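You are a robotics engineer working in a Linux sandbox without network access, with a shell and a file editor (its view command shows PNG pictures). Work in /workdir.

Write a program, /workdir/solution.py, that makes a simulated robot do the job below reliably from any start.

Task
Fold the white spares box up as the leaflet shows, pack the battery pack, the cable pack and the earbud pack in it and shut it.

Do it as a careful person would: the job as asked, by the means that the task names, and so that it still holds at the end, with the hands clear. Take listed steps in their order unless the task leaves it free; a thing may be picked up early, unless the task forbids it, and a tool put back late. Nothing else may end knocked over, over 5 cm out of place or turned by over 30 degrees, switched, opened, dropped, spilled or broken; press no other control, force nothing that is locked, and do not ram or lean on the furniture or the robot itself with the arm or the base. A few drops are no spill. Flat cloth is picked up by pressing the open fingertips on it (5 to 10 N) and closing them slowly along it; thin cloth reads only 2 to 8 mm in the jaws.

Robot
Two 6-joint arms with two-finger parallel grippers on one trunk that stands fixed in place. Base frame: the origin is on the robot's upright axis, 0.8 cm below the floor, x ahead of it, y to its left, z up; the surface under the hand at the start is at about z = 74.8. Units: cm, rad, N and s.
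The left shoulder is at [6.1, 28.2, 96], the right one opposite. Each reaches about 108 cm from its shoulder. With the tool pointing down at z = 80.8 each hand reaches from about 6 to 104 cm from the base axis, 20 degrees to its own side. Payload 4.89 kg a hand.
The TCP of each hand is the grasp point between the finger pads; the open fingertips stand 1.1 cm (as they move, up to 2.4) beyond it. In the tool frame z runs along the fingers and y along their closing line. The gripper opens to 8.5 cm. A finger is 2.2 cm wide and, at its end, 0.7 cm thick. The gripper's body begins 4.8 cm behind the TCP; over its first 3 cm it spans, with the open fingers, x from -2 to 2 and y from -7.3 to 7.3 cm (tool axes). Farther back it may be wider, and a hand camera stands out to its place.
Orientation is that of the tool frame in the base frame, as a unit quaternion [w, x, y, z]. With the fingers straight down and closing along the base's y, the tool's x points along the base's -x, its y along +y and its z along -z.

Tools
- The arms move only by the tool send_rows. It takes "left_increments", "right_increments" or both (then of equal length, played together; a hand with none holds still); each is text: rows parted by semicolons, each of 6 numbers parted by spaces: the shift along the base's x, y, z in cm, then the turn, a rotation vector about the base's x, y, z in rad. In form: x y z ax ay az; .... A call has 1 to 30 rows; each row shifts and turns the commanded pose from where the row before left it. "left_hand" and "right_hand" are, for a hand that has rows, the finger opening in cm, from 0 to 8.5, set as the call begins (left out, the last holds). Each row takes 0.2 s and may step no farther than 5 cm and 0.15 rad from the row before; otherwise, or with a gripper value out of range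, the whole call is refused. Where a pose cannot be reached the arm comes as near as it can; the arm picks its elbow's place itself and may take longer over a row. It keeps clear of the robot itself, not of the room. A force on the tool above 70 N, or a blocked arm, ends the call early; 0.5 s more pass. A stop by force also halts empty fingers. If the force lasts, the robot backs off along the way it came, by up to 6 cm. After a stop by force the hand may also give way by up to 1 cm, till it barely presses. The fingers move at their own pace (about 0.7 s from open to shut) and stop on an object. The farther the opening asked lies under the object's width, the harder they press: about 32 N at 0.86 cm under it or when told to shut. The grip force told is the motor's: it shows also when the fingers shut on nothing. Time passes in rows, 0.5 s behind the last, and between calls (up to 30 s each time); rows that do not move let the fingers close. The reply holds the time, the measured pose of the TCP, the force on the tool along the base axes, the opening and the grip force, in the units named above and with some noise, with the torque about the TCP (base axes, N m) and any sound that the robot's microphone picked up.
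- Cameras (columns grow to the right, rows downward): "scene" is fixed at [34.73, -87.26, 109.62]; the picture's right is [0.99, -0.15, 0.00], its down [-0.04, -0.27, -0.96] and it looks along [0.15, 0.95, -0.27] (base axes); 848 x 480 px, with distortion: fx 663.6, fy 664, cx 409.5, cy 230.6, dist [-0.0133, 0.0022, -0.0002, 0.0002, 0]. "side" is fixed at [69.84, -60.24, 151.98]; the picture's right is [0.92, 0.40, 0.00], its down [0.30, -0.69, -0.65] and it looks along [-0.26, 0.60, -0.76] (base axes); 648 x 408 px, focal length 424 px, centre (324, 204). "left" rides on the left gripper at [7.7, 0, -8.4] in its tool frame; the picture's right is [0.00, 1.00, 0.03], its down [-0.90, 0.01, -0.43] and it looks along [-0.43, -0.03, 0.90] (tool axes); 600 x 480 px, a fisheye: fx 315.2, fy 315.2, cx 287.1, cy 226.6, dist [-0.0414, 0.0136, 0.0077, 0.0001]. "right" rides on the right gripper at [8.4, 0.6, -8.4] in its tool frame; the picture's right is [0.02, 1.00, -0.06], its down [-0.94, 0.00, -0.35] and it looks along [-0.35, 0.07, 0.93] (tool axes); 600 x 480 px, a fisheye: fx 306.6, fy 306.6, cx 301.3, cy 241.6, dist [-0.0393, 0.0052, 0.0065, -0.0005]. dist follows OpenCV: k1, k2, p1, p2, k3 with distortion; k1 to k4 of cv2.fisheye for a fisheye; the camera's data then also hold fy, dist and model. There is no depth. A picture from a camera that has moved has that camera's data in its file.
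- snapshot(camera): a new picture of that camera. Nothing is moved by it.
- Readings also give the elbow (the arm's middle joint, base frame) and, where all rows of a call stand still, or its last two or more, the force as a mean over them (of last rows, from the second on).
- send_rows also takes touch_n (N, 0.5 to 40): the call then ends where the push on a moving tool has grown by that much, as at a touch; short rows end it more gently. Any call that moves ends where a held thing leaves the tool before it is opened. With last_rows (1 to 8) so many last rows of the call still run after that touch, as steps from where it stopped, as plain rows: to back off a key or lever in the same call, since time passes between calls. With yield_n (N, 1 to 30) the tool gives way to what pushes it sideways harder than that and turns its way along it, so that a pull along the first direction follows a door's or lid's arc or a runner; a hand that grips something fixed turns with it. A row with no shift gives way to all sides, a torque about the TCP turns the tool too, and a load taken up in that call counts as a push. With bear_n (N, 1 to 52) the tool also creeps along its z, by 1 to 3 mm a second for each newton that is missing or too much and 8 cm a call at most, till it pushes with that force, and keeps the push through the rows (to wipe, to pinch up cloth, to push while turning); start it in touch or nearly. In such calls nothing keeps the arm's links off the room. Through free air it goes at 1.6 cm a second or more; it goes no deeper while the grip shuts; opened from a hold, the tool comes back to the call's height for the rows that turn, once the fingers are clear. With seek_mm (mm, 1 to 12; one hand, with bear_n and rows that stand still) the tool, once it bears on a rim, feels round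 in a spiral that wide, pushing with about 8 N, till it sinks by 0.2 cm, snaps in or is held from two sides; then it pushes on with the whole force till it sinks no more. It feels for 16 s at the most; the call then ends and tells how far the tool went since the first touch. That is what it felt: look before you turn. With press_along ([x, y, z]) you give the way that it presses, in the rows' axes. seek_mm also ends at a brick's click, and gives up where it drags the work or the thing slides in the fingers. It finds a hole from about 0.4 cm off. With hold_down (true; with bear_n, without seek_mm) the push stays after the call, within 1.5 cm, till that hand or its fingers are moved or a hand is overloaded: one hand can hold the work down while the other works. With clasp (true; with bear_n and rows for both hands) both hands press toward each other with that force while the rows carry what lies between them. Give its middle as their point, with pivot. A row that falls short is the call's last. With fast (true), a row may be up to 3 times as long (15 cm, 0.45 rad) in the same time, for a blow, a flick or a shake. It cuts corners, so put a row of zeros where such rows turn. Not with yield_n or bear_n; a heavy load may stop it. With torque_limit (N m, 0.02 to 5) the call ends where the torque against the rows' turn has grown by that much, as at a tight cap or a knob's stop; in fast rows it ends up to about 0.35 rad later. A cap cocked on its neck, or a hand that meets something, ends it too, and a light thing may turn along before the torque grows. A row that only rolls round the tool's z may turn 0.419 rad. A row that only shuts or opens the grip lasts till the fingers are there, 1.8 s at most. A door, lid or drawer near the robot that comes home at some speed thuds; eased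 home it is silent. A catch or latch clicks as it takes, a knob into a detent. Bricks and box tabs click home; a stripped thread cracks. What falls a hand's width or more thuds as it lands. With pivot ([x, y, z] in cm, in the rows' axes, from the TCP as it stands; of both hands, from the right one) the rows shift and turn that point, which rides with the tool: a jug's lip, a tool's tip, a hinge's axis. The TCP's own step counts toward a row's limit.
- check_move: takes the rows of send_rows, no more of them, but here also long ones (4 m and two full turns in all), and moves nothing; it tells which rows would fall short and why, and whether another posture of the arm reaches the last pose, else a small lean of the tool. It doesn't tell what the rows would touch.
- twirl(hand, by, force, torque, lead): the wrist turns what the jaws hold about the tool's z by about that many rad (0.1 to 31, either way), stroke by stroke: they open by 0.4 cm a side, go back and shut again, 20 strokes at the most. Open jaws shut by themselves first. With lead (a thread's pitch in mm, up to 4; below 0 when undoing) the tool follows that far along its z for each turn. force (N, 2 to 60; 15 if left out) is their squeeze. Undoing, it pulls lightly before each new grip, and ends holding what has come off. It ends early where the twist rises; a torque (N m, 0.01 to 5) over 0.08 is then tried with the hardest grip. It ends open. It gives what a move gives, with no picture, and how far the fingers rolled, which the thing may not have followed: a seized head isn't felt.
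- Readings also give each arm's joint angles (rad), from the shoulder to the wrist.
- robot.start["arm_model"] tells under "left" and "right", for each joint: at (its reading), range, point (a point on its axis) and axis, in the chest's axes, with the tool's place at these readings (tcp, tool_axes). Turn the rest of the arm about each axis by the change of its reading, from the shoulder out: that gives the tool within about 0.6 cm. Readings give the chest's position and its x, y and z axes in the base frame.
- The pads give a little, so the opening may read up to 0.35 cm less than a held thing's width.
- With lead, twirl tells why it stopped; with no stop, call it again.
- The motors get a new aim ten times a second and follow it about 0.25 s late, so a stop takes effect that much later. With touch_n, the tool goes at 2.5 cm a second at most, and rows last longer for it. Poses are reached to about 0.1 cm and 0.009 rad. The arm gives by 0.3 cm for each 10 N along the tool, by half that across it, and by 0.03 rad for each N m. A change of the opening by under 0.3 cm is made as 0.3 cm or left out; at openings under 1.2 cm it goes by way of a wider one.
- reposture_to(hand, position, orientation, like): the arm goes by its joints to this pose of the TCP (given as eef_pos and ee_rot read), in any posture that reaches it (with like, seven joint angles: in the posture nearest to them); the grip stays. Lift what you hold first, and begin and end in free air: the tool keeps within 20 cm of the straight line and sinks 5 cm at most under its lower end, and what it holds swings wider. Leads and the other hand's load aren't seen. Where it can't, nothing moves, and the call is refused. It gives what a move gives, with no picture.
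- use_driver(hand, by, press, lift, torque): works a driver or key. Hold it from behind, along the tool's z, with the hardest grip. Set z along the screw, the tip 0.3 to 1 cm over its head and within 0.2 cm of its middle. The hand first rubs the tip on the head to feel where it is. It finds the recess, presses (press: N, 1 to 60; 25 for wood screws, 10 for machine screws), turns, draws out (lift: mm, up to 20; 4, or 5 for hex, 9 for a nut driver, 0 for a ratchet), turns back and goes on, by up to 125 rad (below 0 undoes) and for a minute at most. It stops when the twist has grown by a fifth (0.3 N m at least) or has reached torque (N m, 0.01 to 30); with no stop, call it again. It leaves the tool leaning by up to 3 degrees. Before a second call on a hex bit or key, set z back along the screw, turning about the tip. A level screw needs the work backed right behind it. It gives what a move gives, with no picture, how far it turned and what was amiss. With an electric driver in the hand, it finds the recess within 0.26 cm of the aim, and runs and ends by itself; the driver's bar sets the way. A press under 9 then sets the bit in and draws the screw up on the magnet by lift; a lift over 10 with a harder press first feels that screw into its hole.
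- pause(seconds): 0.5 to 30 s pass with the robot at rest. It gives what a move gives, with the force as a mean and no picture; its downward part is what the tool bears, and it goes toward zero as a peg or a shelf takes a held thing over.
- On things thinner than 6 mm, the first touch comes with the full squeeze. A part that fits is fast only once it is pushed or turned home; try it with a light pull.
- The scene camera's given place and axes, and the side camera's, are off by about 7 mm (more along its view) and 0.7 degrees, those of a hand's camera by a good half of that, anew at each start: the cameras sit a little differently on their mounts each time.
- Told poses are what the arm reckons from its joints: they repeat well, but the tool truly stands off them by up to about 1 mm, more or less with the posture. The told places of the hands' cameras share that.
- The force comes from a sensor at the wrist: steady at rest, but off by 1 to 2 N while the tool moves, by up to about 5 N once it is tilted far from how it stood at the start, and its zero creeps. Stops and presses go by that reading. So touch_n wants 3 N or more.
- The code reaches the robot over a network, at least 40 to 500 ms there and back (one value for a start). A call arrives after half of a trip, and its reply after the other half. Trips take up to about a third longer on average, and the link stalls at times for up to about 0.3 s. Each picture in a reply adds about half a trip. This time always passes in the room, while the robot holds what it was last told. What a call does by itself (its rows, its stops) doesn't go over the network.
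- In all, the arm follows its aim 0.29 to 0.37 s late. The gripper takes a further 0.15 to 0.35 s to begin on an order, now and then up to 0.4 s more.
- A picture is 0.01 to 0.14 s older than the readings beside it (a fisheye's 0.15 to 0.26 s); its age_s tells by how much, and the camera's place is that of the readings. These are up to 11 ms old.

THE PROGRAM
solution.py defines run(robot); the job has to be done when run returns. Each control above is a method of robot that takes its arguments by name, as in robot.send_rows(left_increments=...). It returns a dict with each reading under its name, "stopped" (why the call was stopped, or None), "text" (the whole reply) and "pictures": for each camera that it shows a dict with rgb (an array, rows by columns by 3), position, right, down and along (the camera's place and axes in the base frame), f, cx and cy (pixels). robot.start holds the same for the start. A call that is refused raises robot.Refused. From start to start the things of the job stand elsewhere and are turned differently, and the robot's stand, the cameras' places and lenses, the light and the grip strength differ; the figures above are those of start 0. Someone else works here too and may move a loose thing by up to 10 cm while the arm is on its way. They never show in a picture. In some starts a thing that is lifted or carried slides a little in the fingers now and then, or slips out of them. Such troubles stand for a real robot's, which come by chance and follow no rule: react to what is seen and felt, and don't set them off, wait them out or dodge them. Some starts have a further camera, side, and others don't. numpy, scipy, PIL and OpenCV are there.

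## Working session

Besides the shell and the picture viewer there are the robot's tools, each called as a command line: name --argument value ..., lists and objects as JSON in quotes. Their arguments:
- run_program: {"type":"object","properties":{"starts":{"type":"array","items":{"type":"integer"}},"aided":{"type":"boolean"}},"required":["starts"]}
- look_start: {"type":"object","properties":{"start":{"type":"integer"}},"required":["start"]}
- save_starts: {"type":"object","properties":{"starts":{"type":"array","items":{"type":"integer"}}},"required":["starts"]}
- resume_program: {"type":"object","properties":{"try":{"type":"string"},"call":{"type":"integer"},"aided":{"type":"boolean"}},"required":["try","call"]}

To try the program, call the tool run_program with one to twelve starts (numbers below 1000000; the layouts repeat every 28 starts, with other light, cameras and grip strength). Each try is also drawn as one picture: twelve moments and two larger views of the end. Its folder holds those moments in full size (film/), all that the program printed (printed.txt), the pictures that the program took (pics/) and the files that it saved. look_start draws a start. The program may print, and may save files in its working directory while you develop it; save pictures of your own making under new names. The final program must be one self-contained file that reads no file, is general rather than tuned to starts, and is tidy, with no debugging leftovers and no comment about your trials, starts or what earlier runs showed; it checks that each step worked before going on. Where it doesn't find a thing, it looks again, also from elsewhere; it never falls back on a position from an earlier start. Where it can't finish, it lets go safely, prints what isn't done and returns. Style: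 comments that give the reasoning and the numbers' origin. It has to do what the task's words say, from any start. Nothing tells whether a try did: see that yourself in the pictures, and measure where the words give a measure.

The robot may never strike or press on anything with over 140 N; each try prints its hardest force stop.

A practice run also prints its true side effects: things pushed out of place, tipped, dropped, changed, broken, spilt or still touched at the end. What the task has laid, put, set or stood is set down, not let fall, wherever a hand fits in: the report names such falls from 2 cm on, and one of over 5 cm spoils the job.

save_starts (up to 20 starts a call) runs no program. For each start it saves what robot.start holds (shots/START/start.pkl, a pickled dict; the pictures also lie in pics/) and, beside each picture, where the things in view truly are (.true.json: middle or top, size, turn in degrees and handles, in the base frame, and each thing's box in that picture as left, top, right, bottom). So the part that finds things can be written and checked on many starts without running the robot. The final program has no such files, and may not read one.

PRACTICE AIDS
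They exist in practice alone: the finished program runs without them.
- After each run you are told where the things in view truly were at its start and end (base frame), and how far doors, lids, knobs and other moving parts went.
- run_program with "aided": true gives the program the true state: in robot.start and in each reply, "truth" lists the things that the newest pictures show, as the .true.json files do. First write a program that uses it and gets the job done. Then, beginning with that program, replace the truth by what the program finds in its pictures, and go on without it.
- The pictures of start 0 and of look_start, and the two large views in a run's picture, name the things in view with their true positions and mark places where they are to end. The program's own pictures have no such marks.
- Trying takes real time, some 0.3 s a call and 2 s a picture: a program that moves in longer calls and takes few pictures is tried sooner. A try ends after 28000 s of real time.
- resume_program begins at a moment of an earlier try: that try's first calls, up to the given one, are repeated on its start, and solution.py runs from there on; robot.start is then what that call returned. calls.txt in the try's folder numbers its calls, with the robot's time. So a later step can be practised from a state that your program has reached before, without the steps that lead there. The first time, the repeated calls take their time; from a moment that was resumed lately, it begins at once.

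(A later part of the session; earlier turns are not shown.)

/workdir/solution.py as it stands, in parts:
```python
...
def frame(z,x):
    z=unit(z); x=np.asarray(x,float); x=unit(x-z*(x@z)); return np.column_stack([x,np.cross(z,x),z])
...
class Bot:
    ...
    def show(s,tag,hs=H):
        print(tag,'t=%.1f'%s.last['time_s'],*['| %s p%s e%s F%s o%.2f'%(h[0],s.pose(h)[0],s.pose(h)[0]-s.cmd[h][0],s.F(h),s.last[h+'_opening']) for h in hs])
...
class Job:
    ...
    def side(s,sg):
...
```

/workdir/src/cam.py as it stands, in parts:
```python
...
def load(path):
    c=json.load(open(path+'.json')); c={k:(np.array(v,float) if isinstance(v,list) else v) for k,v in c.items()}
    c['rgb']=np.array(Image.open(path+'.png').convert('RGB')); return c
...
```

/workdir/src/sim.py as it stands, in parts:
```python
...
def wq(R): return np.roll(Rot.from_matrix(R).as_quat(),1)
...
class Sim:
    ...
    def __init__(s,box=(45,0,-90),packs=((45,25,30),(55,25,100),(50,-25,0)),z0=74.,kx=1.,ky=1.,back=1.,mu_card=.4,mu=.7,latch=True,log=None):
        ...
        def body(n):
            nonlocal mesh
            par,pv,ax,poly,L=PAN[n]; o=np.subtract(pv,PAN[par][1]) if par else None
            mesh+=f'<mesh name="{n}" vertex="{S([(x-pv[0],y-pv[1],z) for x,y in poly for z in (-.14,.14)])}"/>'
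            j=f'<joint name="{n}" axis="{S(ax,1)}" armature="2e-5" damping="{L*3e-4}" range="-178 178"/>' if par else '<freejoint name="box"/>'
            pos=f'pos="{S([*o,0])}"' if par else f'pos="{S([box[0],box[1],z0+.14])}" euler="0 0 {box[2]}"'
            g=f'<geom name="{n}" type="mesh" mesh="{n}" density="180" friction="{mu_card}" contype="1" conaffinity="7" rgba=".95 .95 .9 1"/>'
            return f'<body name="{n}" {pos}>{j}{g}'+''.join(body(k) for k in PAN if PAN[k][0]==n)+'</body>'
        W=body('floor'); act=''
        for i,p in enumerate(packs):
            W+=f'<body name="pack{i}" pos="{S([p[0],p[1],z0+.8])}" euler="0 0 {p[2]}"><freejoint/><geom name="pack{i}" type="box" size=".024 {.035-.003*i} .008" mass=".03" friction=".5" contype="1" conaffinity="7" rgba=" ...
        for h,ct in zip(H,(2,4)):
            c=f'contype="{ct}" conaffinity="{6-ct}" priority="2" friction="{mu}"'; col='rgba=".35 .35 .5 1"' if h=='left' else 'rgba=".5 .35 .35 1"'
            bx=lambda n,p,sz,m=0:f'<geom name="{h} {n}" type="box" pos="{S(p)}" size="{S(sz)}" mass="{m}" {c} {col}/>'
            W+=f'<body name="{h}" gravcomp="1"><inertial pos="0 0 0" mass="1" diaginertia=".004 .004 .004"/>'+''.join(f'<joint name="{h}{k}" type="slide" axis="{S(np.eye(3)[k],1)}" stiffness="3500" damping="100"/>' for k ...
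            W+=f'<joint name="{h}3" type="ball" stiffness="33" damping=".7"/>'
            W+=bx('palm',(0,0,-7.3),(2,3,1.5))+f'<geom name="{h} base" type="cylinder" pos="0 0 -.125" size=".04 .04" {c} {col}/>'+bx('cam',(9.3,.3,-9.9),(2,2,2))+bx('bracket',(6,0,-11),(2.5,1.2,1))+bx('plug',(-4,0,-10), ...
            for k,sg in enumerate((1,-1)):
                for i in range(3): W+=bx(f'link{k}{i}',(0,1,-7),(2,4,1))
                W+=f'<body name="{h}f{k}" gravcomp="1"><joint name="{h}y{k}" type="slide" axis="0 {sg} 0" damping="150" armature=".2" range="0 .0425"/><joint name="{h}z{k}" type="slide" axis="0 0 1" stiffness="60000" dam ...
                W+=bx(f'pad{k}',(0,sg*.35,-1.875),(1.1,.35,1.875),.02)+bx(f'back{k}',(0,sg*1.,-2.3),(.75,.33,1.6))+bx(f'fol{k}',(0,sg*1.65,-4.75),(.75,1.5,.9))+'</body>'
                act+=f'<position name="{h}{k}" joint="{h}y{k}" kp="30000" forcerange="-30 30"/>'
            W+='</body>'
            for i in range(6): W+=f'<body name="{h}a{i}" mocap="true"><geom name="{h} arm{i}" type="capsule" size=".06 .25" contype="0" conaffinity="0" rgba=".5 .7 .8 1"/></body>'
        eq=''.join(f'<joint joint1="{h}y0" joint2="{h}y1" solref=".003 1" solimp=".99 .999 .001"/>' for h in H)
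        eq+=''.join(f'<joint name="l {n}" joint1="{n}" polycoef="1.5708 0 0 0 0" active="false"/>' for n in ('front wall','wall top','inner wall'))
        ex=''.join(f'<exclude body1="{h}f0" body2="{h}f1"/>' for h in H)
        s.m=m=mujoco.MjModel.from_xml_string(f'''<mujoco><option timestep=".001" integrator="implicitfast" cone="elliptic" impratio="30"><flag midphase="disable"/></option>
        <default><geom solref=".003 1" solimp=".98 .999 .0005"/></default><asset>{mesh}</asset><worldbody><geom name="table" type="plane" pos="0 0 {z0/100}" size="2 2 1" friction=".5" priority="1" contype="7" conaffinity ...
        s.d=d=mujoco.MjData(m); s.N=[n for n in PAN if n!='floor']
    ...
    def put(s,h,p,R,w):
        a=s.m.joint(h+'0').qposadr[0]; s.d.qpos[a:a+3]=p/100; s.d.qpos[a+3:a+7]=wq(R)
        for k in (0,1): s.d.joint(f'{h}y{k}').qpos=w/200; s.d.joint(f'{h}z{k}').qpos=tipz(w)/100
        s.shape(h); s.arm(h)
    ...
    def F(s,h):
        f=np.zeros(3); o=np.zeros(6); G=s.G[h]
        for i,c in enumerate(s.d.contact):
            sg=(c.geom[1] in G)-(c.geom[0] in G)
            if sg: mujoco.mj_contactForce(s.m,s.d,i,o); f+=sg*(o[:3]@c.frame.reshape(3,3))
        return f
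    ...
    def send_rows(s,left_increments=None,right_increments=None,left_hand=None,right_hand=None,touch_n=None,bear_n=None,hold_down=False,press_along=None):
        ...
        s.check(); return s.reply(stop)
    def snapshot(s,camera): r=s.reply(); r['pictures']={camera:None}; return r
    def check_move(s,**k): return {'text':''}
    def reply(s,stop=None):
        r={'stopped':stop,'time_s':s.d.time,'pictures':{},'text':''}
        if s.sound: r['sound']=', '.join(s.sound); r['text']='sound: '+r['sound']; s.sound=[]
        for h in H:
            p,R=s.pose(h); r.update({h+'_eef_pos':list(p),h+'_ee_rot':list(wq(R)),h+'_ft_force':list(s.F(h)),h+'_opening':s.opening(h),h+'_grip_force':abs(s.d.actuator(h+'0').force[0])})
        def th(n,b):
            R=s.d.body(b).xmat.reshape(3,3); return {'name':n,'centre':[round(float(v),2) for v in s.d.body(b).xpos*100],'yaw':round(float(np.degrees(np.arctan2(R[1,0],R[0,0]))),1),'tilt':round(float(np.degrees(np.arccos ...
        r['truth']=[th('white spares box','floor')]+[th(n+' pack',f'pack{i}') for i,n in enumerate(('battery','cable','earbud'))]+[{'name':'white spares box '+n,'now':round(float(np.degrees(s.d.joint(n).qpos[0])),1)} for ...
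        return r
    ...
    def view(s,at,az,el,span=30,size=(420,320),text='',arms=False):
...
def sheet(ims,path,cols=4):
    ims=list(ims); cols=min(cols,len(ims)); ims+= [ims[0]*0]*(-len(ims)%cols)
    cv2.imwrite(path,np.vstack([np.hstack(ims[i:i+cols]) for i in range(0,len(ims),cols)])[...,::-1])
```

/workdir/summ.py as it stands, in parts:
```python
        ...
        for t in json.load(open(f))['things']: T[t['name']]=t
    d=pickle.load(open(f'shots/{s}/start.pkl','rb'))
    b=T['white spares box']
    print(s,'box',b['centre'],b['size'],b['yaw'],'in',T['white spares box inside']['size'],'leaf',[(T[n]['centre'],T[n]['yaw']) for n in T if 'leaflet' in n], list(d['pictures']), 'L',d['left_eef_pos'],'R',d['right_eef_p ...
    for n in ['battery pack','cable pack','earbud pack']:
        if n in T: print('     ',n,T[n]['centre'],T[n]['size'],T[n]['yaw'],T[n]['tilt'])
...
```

View /workdir/v/a.png

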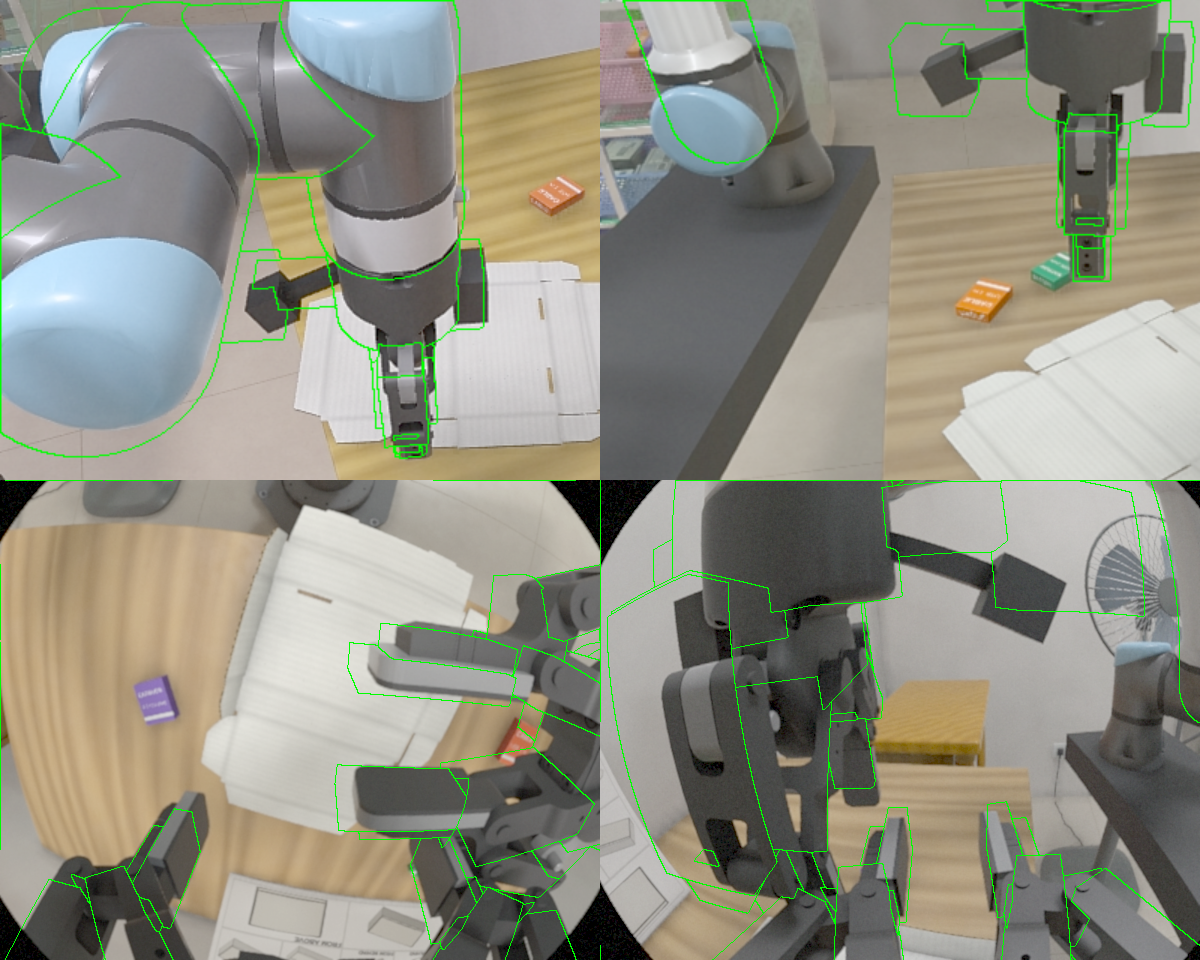

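```bash
cd /workdir && python3 - <<'E'
import pickle,numpy as np
o=[]
for s in range(28):
    d=pickle.load(open(f'shots/{s}/start.pkl','rb'))
    for h in ('left','right'):
        c=d['pictures'][h]; o.append(np.r_[(c['position']-d[h+'_eef_pos'])*[-1,1,-1],c['along']*[-1,1,-1],c['f']])
print(np.min(o,0).round(2),np.max(o,0).round(2))
s=open('src/sim.py').read()
s=s.replace("bx('cam',(9.3,.3,-9.9),(2,2,2))+bx('bracket',(6,0,-11),(2.5,1.2,1))","bx('cam',(8.2,0,-8.4),(2.2,2,2.2))+bx('bracket',(5.5,0,-9.7),(2,1,1.2))").replace('pos="0 0 -.125" size=".04 .04"','pos="0 0 -.128" size=".039 .04"')
open('src/sim.py','w').write(s)
E
cat > src/motion.py <<'E'
import cv2
import numpy as np
from scipy.optimize import least_squares
from scipy.spatial.transform import Rotation

X, Y, Z = np.eye(3)
HANDS = ("left", "right")
# The box is worked on with its front toward the robot, so each hand has its own side of it.
SIGN = {"left": -1, "right": 1}
OTHER = {"left": "right", "right": "left"}


class Failed(Exception):
    """A step did not work and there is no safe way to go on with it."""


# ---------------------------------------------------------------- geometry

def vec(*parts):
    return np.array(parts, float)


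def unit(v):
    return np.asarray(v, float) / np.linalg.norm(v)


def turn(axis, degrees):
    return Rotation.from_rotvec(unit(axis) * np.radians(degrees)).as_matrix()


def swing(start, toward, degrees):
    """The unit vector `start`, swung toward the perpendicular one `toward`."""
    return start * np.cos(np.radians(degrees)) + toward * np.sin(np.radians(degrees))


def tool_axes(along, camera_side):
    """Tool orientation with the fingers pointing `along` and the camera on that side."""
    z = unit(along)
    x = unit(camera_side - z * (camera_side @ z))
    return np.column_stack([x, np.cross(z, x), z])


def tip_length(opening):
    """How far the fingertips stand beyond the TCP: they ride on links 5.7 cm long."""
    return np.sqrt(5.715 ** 2 - (opening / 2 - 0.49) ** 2) - 3.304


TIP = vec(0, 0, tip_length(0))      # middle of the shut fingertips, in the tool frame
NAIL = TIP - 1.1 * X                # their edge on the side away from the camera


# ---------------------------------------------------------------- the arms

class Arms:
    """Keeps the commanded poses and turns lists of poses into rows."""

    MAX_TURN = 0.14                 # rad a row, just under the limit
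    GIVE = 0.03                     # cm that the arm yields for each newton

    def __init__(self, robot):
        self.robot = robot
        self.reply = robot.start
        self.aim = {h: self.pose(h) for h in HANDS}
        self.heard = ""

    def pose(self, hand):
        rotation = Rotation.from_quat(np.roll(self.reply[hand + "_ee_rot"], -1))
        return np.array(self.reply[hand + "_eef_pos"], float), rotation.as_matrix()

    def force(self, hand):
        return np.array(self.reply[hand + "_ft_force"], float)

    def opening(self, hand):
        return self.reply[hand + "_opening"]

    def between(self, start, goals, step):
        """Poses of all hands from `start` to `goals`, in rows of at most `step` cm."""
        spans = {h: (p - start[h][0], Rotation.from_matrix(R @ start[h][1].T).as_rotvec())
                 for h, (p, R) in goals.items()}
        count = max(max(np.linalg.norm(d) / step, np.linalg.norm(a) / self.MAX_TURN)
                    for d, a in spans.values())
        count = max(1, int(np.ceil(count - 1e-6)))
        return [{h: (start[h][0] + d * k, Rotation.from_rotvec(a * k).as_matrix() @ start[h][1])
                 for h, (d, a) in spans.items()} for k in np.arange(1, count + 1) / count]

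    def follow(self, waypoints, step=4.0, grip=None, **options):
        """Go through waypoints ({hand: pose}). Tells whether an asked-for touch ended it."""
        rows, here = [], self.aim
        for goals in waypoints:
            rows += self.between(here, goals, step)
            here = goals
        for first in range(0, len(rows), 30):
            call = dict(options)
            chunk = rows[first:first + 30]
            before = dict(self.aim)
            for hand in chunk[0]:
                lines = []
                for row in chunk:
                    (p0, R0), (p, R) = self.aim[hand], row[hand]
                    numbers = np.r_[p - p0, Rotation.from_matrix(R @ R0.T).as_rotvec()]
                    lines.append(" ".join("%.5f" % n for n in numbers))
                    self.aim[hand] = row[hand]
                call[hand + "_increments"] = "; ".join(lines)
                if grip is not None:
                    call[hand + "_hand"] = float(grip)
            self.reply = self.robot.send_rows(**call)
            self.heard += " ".join(line for line in self.reply["text"].split("\n")
                                   if "sound" in line or "heard" in line)
            why = self.reply["stopped"]
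            if why and "as was asked" in why:
                # The command now lies on the line of travel, as far along as the tool got.
                for hand in chunk[0]:
                    (p0, R0), way = before[hand], self.aim[hand][0] - before[hand][0]
                    way = way / max(np.linalg.norm(way), 1e-9)
                    self.aim[hand] = (p0 + way * ((self.pose(hand)[0] - p0) @ way), R0)
                return True
            if why:
                self.aim.update({hand: self.pose(hand) for hand in chunk[0]})
                raise Failed(why)
        return False

    def move(self, hand, *poses, **options):
        return self.follow([{hand: pose} for pose in poses], **options)

    def shift(self, hand, by, **options):
        p, R = self.aim[hand]
        return self.move(hand, (p + by, R), **options)

    def set_grip(self, hand, opening):
        self.shift(hand, 0 * Z, grip=opening)

    def touch(self, hand, by, newton=4, step=0.2):
        """Go by at most `by`, slowly, till something is felt."""
        return self.shift(hand, by, step=step, touch_n=newton)
E
cat > src/fold.py <<'E'


# ---------------------------------------------------------------- folding
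HALF = 0.14
SIDE_X, WALL_Y, WALL_H = 10.15, 5.65, 3.92
EAR_Y = 5.32
LID_D, WING_X, WING_H, FLAP_H = 10.27, 9.7, 3.08, 3.0


class Job:
    def __init__(self, robot):
        self.arms = Arms(robot)
        self.origin, self.axes = np.zeros(3), np.eye(3)

    def note(self, tag, hand=None):
        pass

    def at(self, point, axes, on_tool=TIP):
        """The pose that puts a point of the tool on a point of the box frame."""
        R = self.axes @ axes
        return self.origin + self.axes @ point - R @ on_tool, R

    def where(self, hand, on_tool=TIP):
        p, R = self.arms.aim[hand]
        return self.axes.T @ (p + R @ on_tool - self.origin)

    def felt(self, hand):
        return self.axes.T @ self.arms.force(hand)

    def leaning(self, hand, degrees=0):
        out = X * SIGN[hand]
        return tool_axes(-swing(Z, out, degrees), out)

    def clear(self, *hands, height=10):
        arms = self.arms
        up = {h: (arms.aim[h][0] + Z * max(0, height - self.where(h)[2]), arms.aim[h][1]) for h in hands}
        out = {h: self.at(vec(17 * SIGN[h], self.where(h)[1], height), self.leaning(h)) for h in hands}
        arms.follow([up, out])

    def hold(self, hand, x, y, lean=28, newton=30, height=10):
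        arms, R = self.arms, self.leaning(hand, lean)
        heel = TIP + 1.1 * X
        arms.move(hand, self.at(vec(x, y, height), R, heel), self.at(vec(x, y, 3), R, heel), self.at(vec(x, y, 0.9), R, heel), grip=0)
        if not arms.touch(hand, -1.5 * Z, step=0.3):
            raise Failed("the card is not under the holding hand")
        arms.shift(hand, -Z * newton * arms.GIVE, step=0.4)
        self.note('hold', hand)

    def peel(self, hand, hinge, out, length, degrees, bite=0.4, step=0.4, back=True):
        arms, R = self.arms, tool_axes(-Z, out)
        beside = hinge + out * (length + 0.6)
        arms.move(hand, self.at(beside + self.where(hand)[2] * Z, R, NAIL), grip=0)
        for attempt in range(3):
            arms.move(hand, self.at(beside + 2.5 * Z, R, NAIL), self.at(beside + 0.5 * Z, R, NAIL))
            arms.touch(hand, -1.5 * Z, step=0.15)
            table = self.where(hand)[2]
            arms.shift(hand, 0.06 * Z)
            arms.touch(hand, self.axes @ out * -1.4, step=0.1)
            edge = self.where(hand, NAIL)
            self.note('edge', hand)
            centre = vec(*edge[:2], table) - out * length
            arc = lambda a, r: self.at(centre + r * swing(out, Z, a) + HALF * (Z - swing(Z, -out, a)), R, NAIL)
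            arms.move(hand, *[arc(a, length - bite) for a in [0, 0] + list(np.linspace(0, degrees, 1 + int(np.ceil(np.radians(degrees) * length / step))))], step=step*1.1)
            self.note('peeled', hand)
            if np.linalg.norm(self.felt(hand)) > 2.5:
                return centre + HALF * Z
            arms.move(hand, self.at(beside + (length + 1) * Z, R, NAIL))
        raise Failed("a panel would not lift")

    def fold_side(self, hand):
        out = X * SIGN[hand]
        self.hold(OTHER[hand], -2 * SIGN[hand], 0)
        hinge = self.peel(hand, out * SIDE_X, out, WALL_H, 140)
        R = self.leaning(hand)
        self.arms.move(hand, *[self.at(hinge + 3.6 * swing(out, Z, a), R, NAIL) for a in (120, 100, 80)], self.at(hinge + 5 * swing(out, Z, 65), R, NAIL), step=0.8)
        self.note('side', hand)

    def fold_ears(self, hand, side=68):
        out = X * SIGN[hand]
        up, inward = swing(out, Z, side), swing(Z, -out, side)
        R = tool_axes(-up, out)
        for end in (-Y, Y):
            spot = lambda a, r=3.3, h=2.0: self.at(out * SIDE_X + end * EAR_Y + up * h + r * swing(end, inward, a), R)
            self.arms.move(hand, spot(-42, h=7), spot(-42))
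            self.arms.move(hand, *[spot(a) for a in range(-30, 136, 15)], step=0.9)
            self.note('ear', hand)
            self.arms.move(hand, *[spot(a) for a in (110, 85, 60)], spot(55, h=7), step=1.5)
            self.note('rest', hand)

    def fold_front(self, hand):
        arms = self.arms
        self.hold(OTHER[hand], -3 * SIGN[hand], 2.5)
        foot = -Y * WALL_Y
        self.peel(hand, foot, -Y, 8.3, 75, bite=0.45, step=0.6)
        arms.move(hand, self.at(foot + 9.5 * swing(-Y, Z, 60), tool_axes(-Z, -Y), NAIL))
        self.note('let go', hand)
        R = self.leaning(hand)
        lead = lambda w: R.T @ Y * w / 2 + Z * tip_length(w)
        w = 4.5
        spot = lambda y, z: self.at(vec(0, y, z), R, lead(w))
        arms.move(hand, spot(-16, 8), grip=w)
        arms.move(hand, spot(-16, 2.5))
        rise = [foot + 8.3 * swing(-Y, Z, a) - vec(0, 1.35, 2) for a in range(35, 96, 10)]
        arms.move(hand, *[spot(*p[1:]) for p in rise], step=0.8)
        self.note('wall up', hand)
        for y, z in ((-5.2, 6.3), (-4.2, 5.9), (-3.4, 5.1), (-2.9, 4.2), (-2.5, 3.3)):
            arms.move(hand, spot(y, z), step=0.5)
            self.note('roll', hand)
        for w, z in ((3.4, 3.0), (3.0, 1.9), (2.3, 1.4)):
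            arms.move(hand, spot(-5.8 + w, z), step=0.4, grip=w)
            self.note('pinch', hand)
        self.clear(OTHER[hand])
        for w in (1.6, 0.7):
            arms.move(hand, spot(-5.31 + w / 2, 1.2), step=0.4, grip=w)
            self.note('pinch', hand)
        arms.set_grip(hand, 3)
        self.note('open', hand)

    def fold_leaf(self, hand, hinge, out, length, degrees=160):
        arms, R = self.arms, tool_axes(-Z, out)
        hinge = self.peel(hand, hinge, out, length, 100, bite=0.5)
        spot = lambda a, r: self.at(hinge + r * swing(out, Z, a) - HALF * swing(Z, -out, a), R, NAIL)
        arms.move(hand, spot(80, length - 0.3), spot(55, length), spot(40, length + 1.5), spot(15, length + 1.2), step=1)
        self.note('half', hand)
        arms.move(hand, *[spot(a, length - 0.8) for a in np.linspace(40, degrees, 12)], step=0.6)
        self.note('over', hand)
        arms.move(hand, *[spot(a, length - 0.8) for a in (135, 110, 85)], spot(60, length + 2), step=1)
        self.note('leaf', hand)

    def shut(self, hand):
        arms = self.arms
        R = tool_axes(-Z, -Y)
        heel = TIP + 1.1 * X
        foot = Y * WALL_Y
        self.hold(OTHER[hand], -7 * SIGN[hand], -1, lean=35)
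        spot = lambda a, r: self.at(foot + r * swing(Y, Z, a) + 3 * SIGN[hand] * X, R, heel)
        arms.move(hand, spot(30, 19), spot(1.5, 15.5))
        arms.move(hand, *[spot(a, 14.0) for a in np.linspace(1.5, 40, 12)], step=0.8)
        self.note('lid40', hand)
        arms.move(hand, *[spot(a, 13.8) for a in np.linspace(40, 70, 12)], step=0.8)
        self.note('lid70', hand)

    def walls(self):
        self.clear(*HANDS)
        self.fold_side("right"); self.clear(*HANDS)
        self.fold_side("left"); self.fold_ears("left"); self.clear(*HANDS)
        self.hold("left", -2, 0); self.fold_ears("right"); self.clear(*HANDS)

    def front(self):
        self.fold_front("right"); self.clear(*HANDS)

    def leaves(self):
        for hand in HANDS:
            self.hold(OTHER[hand], -3 * SIGN[hand], 14.5)
            self.fold_leaf(hand, vec(WING_X * SIGN[hand], 15.6, 0), X * SIGN[hand], WING_H)
            self.clear(*HANDS)
E
cat > src/aid.py <<'E'


# ---- development aids (not part of the final program)
import pickle
np.set_printoptions(precision=1, suppress=True, linewidth=160)
class Tap:
    def __init__(s, r): s.r=r; s.start=r.start; s.Refused=r.Refused; s.T={}; s.n=0; s.eat(r.start); s.sound=''
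    def eat(s, rep):
        s.fresh=set()
        for t in rep.get('truth', []): k=t['name'].replace('white spares box ', ''); s.T[k]=t; s.fresh.add(k)
    def __getattr__(s, k):
        def f(**a):
            rep=getattr(s.r,k)(**a); s.n+=1; s.eat(rep)
            s.sound+=' '.join(l for l in rep['text'].split('\n') if 'sound' in l or 'heard' in l or 'click' in l); return rep
        return f
class Dev(Job):
    def __init__(s, robot):
        s.tap=Tap(robot); super().__init__(s.tap); s.log=[]; s.seen={}; s.f=open('log.txt','w'); s.raw=robot
    def locate(s):
        b=s.tap.T['white spares box']; s.origin=np.array(b['centre'],float); s.axes=turn(Z,b['yaw'])
    def note(s, tag, hand=None):
        T=s.tap.T; now={''.join(w[0] for w in k.split()):round(v['now']) for k,v in T.items() if 'now' in v}
        if 'white spares box' in T: b=T['white spares box']; now['box']='%s/%.0f/%.0f'%(str(np.round(s.axes.T@(b['centre']-s.origin),1)+0.).replace(' ',''),b['yaw'],b['tilt'])
        ch=' '.join('%s=%s'%kv for kv in now.items() if s.seen.get(kv[0],0)!=kv[1]); s.seen=now
        line='%d %s '%(s.tap.n,tag)
        if hand:
            p,R=s.arms.pose(hand); w=s.arms.opening(hand); f=lambda v:','.join('%.1f'%a for a in v)
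            line+='%s(%s) F(%s) '%(hand[0],f(s.axes.T@(p+R[:,2]*tip_length(w)-s.origin)),','.join('%.0f'%a for a in s.felt(hand)))+('w%.2f '%w if w>.05 else '')
        s.f.write(line+ch+' '+s.tap.sound+'\n'); s.f.flush(); s.tap.sound=''
        s.log.append(('%d %s'%(s.tap.n,tag),{h:(*s.arms.pose(h),s.arms.opening(h)) for h in HANDS},dict(T))); pickle.dump(s.log,open('log.pkl','wb'))
        if hasattr(s.raw,'minclear'): s.raw.tag='%d %s'%(s.tap.n,tag)
E
cat > src/local.py <<'E'
"""python3 src/local.py [key=value ...]: run solution.py on my local model"""
import sys,os,time; sys.path.insert(0,'/workdir/src')
from sim import *
kw={k:eval(v) for k,v in (a.split('=') for a in sys.argv[1:])}
d=kw.pop('dir','loc'); os.makedirs('/workdir/'+d,exist_ok=True); src=open('/workdir/solution.py').read(); os.chdir('/workdir/'+d)
s=Sim(**{k:v for k,v in kw.items() if k.islower()}); g={k:v for k,v in kw.items() if k.isupper()}; exec(compile(src,'/workdir/solution.py','exec'),g); t=time.time()
try: g['run'](s)
except g['Failed'] as e: print('FAILED',e)
print('sim %.0fs wall %.0fs'%(s.d.time,time.time()-t))
for k,v in s.minclear.items(): print('  WARN after',k,v)
E
cat > src/show.py <<'E'
"""python3 src/show.py DIR first last az,el[;az,el] [span] [y] [every]: draw logged states"""
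import sys,pickle; sys.path.insert(0,'/workdir/src')
from sim import *
L=[l for l in pickle.load(open(sys.argv[1]+'/log.pkl','rb')) if int(sys.argv[2])<=int(l[0].split()[0])<=int(sys.argv[3])]
a=sys.argv[5:]+['26','0','1'][len(sys.argv)-5:]; s=Sim(); ims=[]
for tag,hands,T in L[::-1][::int(a[2])][::-1]:
    b=T['white spares box']; c=np.array(b['centre'])
    if not ims: s.m.geom_pos[0,2]=(c[2]-.2)/100; c0=c+[float(a[1]),0,5]
    s.d.qpos[:3]=c/100; s.d.qpos[3:7]=wq(Rot.from_euler('z',b['yaw'],degrees=True).as_matrix())
    for n in s.N: s.d.joint(n).qpos=np.radians(T[n]['now']) if n in T else 0
    for i,n in enumerate(('battery pack','cable pack','earbud pack')):
        if n in T: k=s.m.body(f'pack{i}').jntadr[0]; s.d.joint(k).qpos=np.r_[np.array(T[n]['centre'])/100,wq(Rot.from_euler('z',T[n]['yaw'],degrees=True).as_matrix())]
    for h in H: s.put(h,*hands[h])
    for v in sys.argv[4].split(';'): ims.append(s.view(c0,*eval(v),span=float(a[0]),size=(320,250),text=tag))
sheet(ims,'/workdir/v/a.png',4)
E
cat > src/main.py <<'E'
def run(robot):
    j=Dev(robot); j.locate(); j.clear(*HANDS); j.tap.snapshot(camera='right')
    j.walls(); j.locate(); j.front(); j.locate(); j.leaves()
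E
cat > mk <<'E'
#!/bin/sh
cd /workdir; cat src/motion.py src/fold.py src/aid.py src/${1:-main}.py > solution.py
E
chmod +x mk; ./mk; python3 src/local.py; cat loc/log.txt
```

```text
[ 7.360e+00 -4.800e-01 -8.560e+00 -5.100e-01 -6.000e-02  8.600e-01
  2.952e+02] [ 8.560e+00  7.200e-01 -7.730e+00 -3.500e-01  7.000e-02  9.400e-01
  3.541e+02]
FAILED stopped in row 3 (right hand): the force on the tool passed its limit
sim 116s wall 29s
  WARN after ('60 wall up', 'touch inner wall') (0, 'left link12')
  WARN after ('61 roll', 'touch inner wall') (0, 'left link12')
  WARN after ('62 roll', 'touch inner wall') (0, 'left link12')
  WARN after ('63 roll', 'touch inner wall') (0, 'left link12')
  WARN after ('64 roll', 'touch inner wall') (0, 'left link12')
  WARN after ('64 roll', 'force') (np.float64(-46.21), 'right')
  WARN after ('64 roll', 'hands') (1.5, ('left plug', 'right link12'))
  WARN after ('65 roll', 'hands') (0.85, ('left plug', 'right link12'))
  WARN after ('65 roll', 'touch inner wall') (0, 'left link12')
  WARN after ('66 pinch', 'hands') (0.74, ('left plug', 'right link12'))
  WARN after ('66 pinch', 'touch inner wall') (0, 'left link12')
  WARN after ('67 pinch', 'hands') (0.71, ('left plug', 'right link12'))
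  WARN after ('67 pinch', 'touch inner wall') (0, 'left link12')
  WARN after ('67 pinch', 'force') (np.float64(-53.21), 'right')
  WARN after ('68 pinch', 'hands') (-0.02, ('left link12', 'right plug'))
  WARN after ('68 pinch', 'touch inner wall') (0, 'right fol1')
  WARN after ('68 pinch', 'force') (np.float64(-101.53), 'right')
  WARN after ('68 pinch', 'touch right plug') (0, 'left link12')
  WARN after ('68 pinch', 'touch left link12') (0, 'right plug')
6 hold l(-1.0,-0.0,0.6) F(0,0,30) box=[0.0.0.]/-90/0 
11 edge r(15.2,-0.0,-0.1) F(0,-0,0)  
12 peeled r(8.4,-0.0,2.8) F(-6,1,14) rs=136 rfe=-2 rbe=-2 ls=1 
13 side r(13.4,0.0,4.5) F(0,0,0) rs=70 rfe=0 rbe=0 ls=0 
17 hold r(1.0,-0.0,0.6) F(-0,0,31)  
22 edge l(-15.2,-0.0,-0.1) F(-0,-0,0)  
23 peeled l(-8.5,-0.0,2.8) F(6,1,14) ls=136 lfe=-2 lbe=-2 
24 side l(-13.4,-0.0,4.5) F(0,0,0) ls=70 lfe=0 lbe=0 
26 ear l(-8.7,-3.0,2.8) F(1,-1,1) ls=63 lfe=156 
27 rest l(-10.3,-7.2,7.5) F(0,0,0) ls=70 lfe=87 
29 ear l(-8.7,3.0,2.8) F(1,1,1) ls=63 lbe=156 
30 rest l(-10.3,7.2,7.5) F(0,0,0) ls=70 lbe=86 
34 hold l(-1.0,-0.0,0.6) F(0,-0,31)  
36 ear r(8.7,-3.0,2.7) F(-1,-1,1) rs=63 rfe=156 
37 rest r(10.3,-7.2,7.5) F(0,0,0) rs=70 rfe=86 
39 ear r(8.7,3.0,2.8) F(-1,1,1) rs=63 rbe=156 
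40 rest r(10.3,7.2,7.5) F(0,0,0) rs=70 rbe=86 
44 hold l(-2.0,2.5,0.6) F(0,0,31)  
49 edge r(-0.0,-15.1,-0.1) F(-0,-0,0)  
50 peeled r(-0.0,-8.9,7.5) F(0,0,0) fw=6 wt=1 
55 edge r(-0.0,-15.0,-0.1) F(0,-0,0)  
56 peeled r(-0.0,-8.9,7.5) F(-0,-3,-2) fw=68 wt=8 iw=6 box=[0.0.10.]/-90/0 
57 let go r(-0.0,-11.5,8.2) F(0,0,0) fw=31 wt=1 iw=0 
60 wall up r(-0.0,-8.6,6.3) F(-1,-4,2) w4.49 fw=90 wt=8 iw=5 rfe=91 lfe=91 box=[0.0.0.]/-90/0 
61 roll r(0.0,-7.8,6.3) F(1,-13,-0) w4.46 fw=98 wt=7 iw=4 rfe=110 lfe=110 box=[0.0.10.]/-90/0 
62 roll r(0.2,-7.2,6.2) F(6,-26,10) w4.41 fw=104 wt=3 iw=-1 rs=66 rfe=121 ls=66 lfe=121 box=[0.10.40.]/-88/0 
63 roll r(0.2,-6.4,5.8) F(7,-27,24) w4.41 fw=113 wt=-2 iw=-6 rs=57 rfe=128 ls=57 lfe=128 box=[0.10.50.]/-88/0 
64 roll r(0.1,-5.9,4.8) F(4,-29,23) w4.41 fw=126 wt=-8 iw=-24 rs=41 rfe=140 ls=41 lfe=140 box=[0.10.60.]/-87/0 
65 roll r(0.1,-5.7,3.9) F(4,-33,23) w4.39 fw=131 wt=-4 iw=-36 rs=30 ls=30 box=[0.20.70.]/-87/0 
66 pinch r(0.1,-5.0,3.4) F(5,-29,14) w3.29 wt=-5 rs=28 rfe=139 ls=28 lfe=139 box=[0.20.80.]/-86/0 
67 pinch r(0.1,-4.7,3.0) F(4,-17,41) w2.95 fw=133 wt=-4 iw=-41 rs=24 ls=24 
68 pinch r(0.1,-4.6,2.9) F(6,-3,52) w2.30 fw=134 wt=0 iw=-52 rs=19 ls=19 
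```

```bash
cd /workdir && ls -la . src runs && cat mk && cat src/motion.py
```

```text
.:
total 68
drwxr-xr-x  9 agent agent  4096 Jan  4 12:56 .
drwxr-xr-x 22 root  root   4096 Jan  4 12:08 ..
-rw-r--r--  1 agent agent  1125 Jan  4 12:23 geo.py
drwxr-xr-x  2 agent agent  4096 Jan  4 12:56 loc
-rwxr-xr-x  1 agent agent    96 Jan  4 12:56 mk
drwxr-xr-x  2 agent agent  4096 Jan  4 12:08 pics
drwxr-xr-x 11 agent agent  4096 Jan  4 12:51 runs
drwxr-xr-x 30 agent agent  4096 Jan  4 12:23 shots
-rw-r--r--  1 agent agent 14678 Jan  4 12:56 solution.py
drwxr-xr-x  2 agent agent  4096 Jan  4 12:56 src
drwxr-xr-x  3 agent agent  4096 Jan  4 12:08 start0
-rw-r--r--  1 agent agent   777 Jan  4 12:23 summ.py
drwxr-xr-x  2 agent agent  4096 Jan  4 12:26 v

runs:
total 44
drwxr-xr-x 11 agent agent 4096 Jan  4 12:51 .
drwxr-xr-x  9 agent agent 4096 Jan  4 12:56 ..
drwxr-xr-x  4 agent agent 4096 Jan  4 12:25 003_start2
drwxr-xr-x  4 agent agent 4096 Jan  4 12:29 004_start8
drwxr-xr-x  4 agent agent 4096 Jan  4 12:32 005_start8
drwxr-xr-x  4 agent agent 4096 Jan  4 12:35 006_start8
drwxr-xr-x  4 agent agent 4096 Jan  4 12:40 007_start8
drwxr-xr-x  4 agent agent 4096 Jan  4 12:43 008_start11
drwxr-xr-x  4 agent agent 4096 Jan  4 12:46 009_start14
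drwxr-xr-x  4 agent agent 4096 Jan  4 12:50 010_start14
drwxr-xr-x  4 agent agent 4096 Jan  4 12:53 011_start14

src:
total 92
drwxr-xr-x 2 agent agent  4096 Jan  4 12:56 .
drwxr-xr-x 9 agent agent  4096 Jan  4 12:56 ..
-rw-r--r-- 1 agent agent  1954 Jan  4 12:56 aid.py
-rw-r--r-- 1 agent agent  1130 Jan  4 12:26 cam.py
-rw-r--r-- 1 agent agent  1172 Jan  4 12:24 e1.py
-rw-r--r-- 1 agent agent  1687 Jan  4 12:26 e2.py
-rw-r--r-- 1 agent agent  2374 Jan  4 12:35 e3.py
-rw-r--r-- 1 agent agent  4024 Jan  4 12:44 e4.py
-rw-r--r-- 1 agent agent  1258 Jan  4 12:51 e5.py
-rw-r--r-- 1 agent agent  7212 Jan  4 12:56 fold.py
-rw-r--r-- 1 agent agent  3183 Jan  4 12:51 job0.py
-rw-r--r-- 1 agent agent  3918 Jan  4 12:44 lib0.py
-rw-r--r-- 1 agent agent   680 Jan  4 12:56 local.py
-rw-r--r-- 1 agent agent   155 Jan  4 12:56 main.py
-rw-r--r-- 1 agent agent  5357 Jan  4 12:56 motion.py
-rw-r--r-- 1 agent agent  1451 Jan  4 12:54 ov.py
-rw-r--r-- 1 agent agent  1113 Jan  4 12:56 show.py
-rw-r--r-- 1 agent agent 16277 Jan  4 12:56 sim.py
#!/bin/sh
cd /workdir; cat src/motion.py src/fold.py src/aid.py src/${1:-main}.py > solution.py
import cv2
import numpy as np
from scipy.optimize import least_squares
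from scipy.spatial.transform import Rotation

X, Y, Z = np.eye(3)
HANDS = ("left", "right")
# The box is worked on with its front toward the robot, so each hand has its own side of it.
SIGN = {"left": -1, "right": 1}
OTHER = {"left": "right", "right": "left"}


class Failed(Exception):
    """A step did not work and there is no safe way to go on with it."""


# ---------------------------------------------------------------- geometry

def vec(*parts):
    return np.array(parts, float)


def unit(v):
    return np.asarray(v, float) / np.linalg.norm(v)


def turn(axis, degrees):
    return Rotation.from_rotvec(unit(axis) * np.radians(degrees)).as_matrix()


def swing(start, toward, degrees):
    """The unit vector `start`, swung toward the perpendicular one `toward`."""
    return start * np.cos(np.radians(degrees)) + toward * np.sin(np.radians(degrees))


def tool_axes(along, camera_side):
    """Tool orientation with the fingers pointing `along` and the camera on that side."""
    z = unit(along)
    x = unit(camera_side - z * (camera_side @ z))
    return np.column_stack([x, np.cross(z, x), z])


def tip_length(opening):
    """How far the fingertips stand beyond the TCP: they ride on links 5.7 cm long."""
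    return np.sqrt(5.715 ** 2 - (opening / 2 - 0.49) ** 2) - 3.304


TIP = vec(0, 0, tip_length(0))      # middle of the shut fingertips, in the tool frame
NAIL = TIP - 1.1 * X                # their edge on the side away from the camera


# ---------------------------------------------------------------- the arms

class Arms:
    """Keeps the commanded poses and turns lists of poses into rows."""

    MAX_TURN = 0.14                 # rad a row, just under the limit
    GIVE = 0.03                     # cm that the arm yields for each newton

    def __init__(self, robot):
        self.robot = robot
        self.reply = robot.start
        self.aim = {h: self.pose(h) for h in HANDS}
        self.heard = ""

    def pose(self, hand):
        rotation = Rotation.from_quat(np.roll(self.reply[hand + "_ee_rot"], -1))
        return np.array(self.reply[hand + "_eef_pos"], float), rotation.as_matrix()

    def force(self, hand):
        return np.array(self.reply[hand + "_ft_force"], float)

    def opening(self, hand):
        return self.reply[hand + "_opening"]

    def between(self, start, goals, step):
        """Poses of all hands from `start` to `goals`, in rows of at most `step` cm."""
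        spans = {h: (p - start[h][0], Rotation.from_matrix(R @ start[h][1].T).as_rotvec())
                 for h, (p, R) in goals.items()}
        count = max(max(np.linalg.norm(d) / step, np.linalg.norm(a) / self.MAX_TURN)
                    for d, a in spans.values())
        count = max(1, int(np.ceil(count - 1e-6)))
        return [{h: (start[h][0] + d * k, Rotation.from_rotvec(a * k).as_matrix() @ start[h][1])
                 for h, (d, a) in spans.items()} for k in np.arange(1, count + 1) / count]

    def follow(self, waypoints, step=4.0, grip=None, **options):
        """Go through waypoints ({hand: pose}). Tells whether an asked-for touch ended it."""
        rows, here = [], self.aim
        for goals in waypoints:
            rows += self.between(here, goals, step)
            here = goals
        for first in range(0, len(rows), 30):
            call = dict(options)
            chunk = rows[first:first + 30]
            before = dict(self.aim)
            for hand in chunk[0]:
                lines = []
                for row in chunk:
                    (p0, R0), (p, R) = self.aim[hand], row[hand]
                    numbers = np.r_[p - p0, Rotation.from_matrix(R @ R0.T).as_rotvec()]
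                    lines.append(" ".join("%.5f" % n for n in numbers))
                    self.aim[hand] = row[hand]
                call[hand + "_increments"] = "; ".join(lines)
                if grip is not None:
                    call[hand + "_hand"] = float(grip)
            self.reply = self.robot.send_rows(**call)
            self.heard += " ".join(line for line in self.reply["text"].split("\n")
                                   if "sound" in line or "heard" in line)
            why = self.reply["stopped"]
            if why and "as was asked" in why:
                # The command now lies on the line of travel, as far along as the tool got.
                for hand in chunk[0]:
                    (p0, R0), way = before[hand], self.aim[hand][0] - before[hand][0]
                    way = way / max(np.linalg.norm(way), 1e-9)
                    self.aim[hand] = (p0 + way * ((self.pose(hand)[0] - p0) @ way), R0)
                return True
            if why:
                self.aim.update({hand: self.pose(hand) for hand in chunk[0]})
                raise Failed(why)
        return False

    def move(self, hand, *poses, **options):
        return self.follow([{hand: pose} for pose in poses], **options)

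    def shift(self, hand, by, **options):
        p, R = self.aim[hand]
        return self.move(hand, (p + by, R), **options)

    def set_grip(self, hand, opening):
        self.shift(hand, 0 * Z, grip=opening)

    def touch(self, hand, by, newton=4, step=0.2):
        """Go by at most `by`, slowly, till something is felt."""
        return self.shift(hand, by, step=step, touch_n=newton)
```

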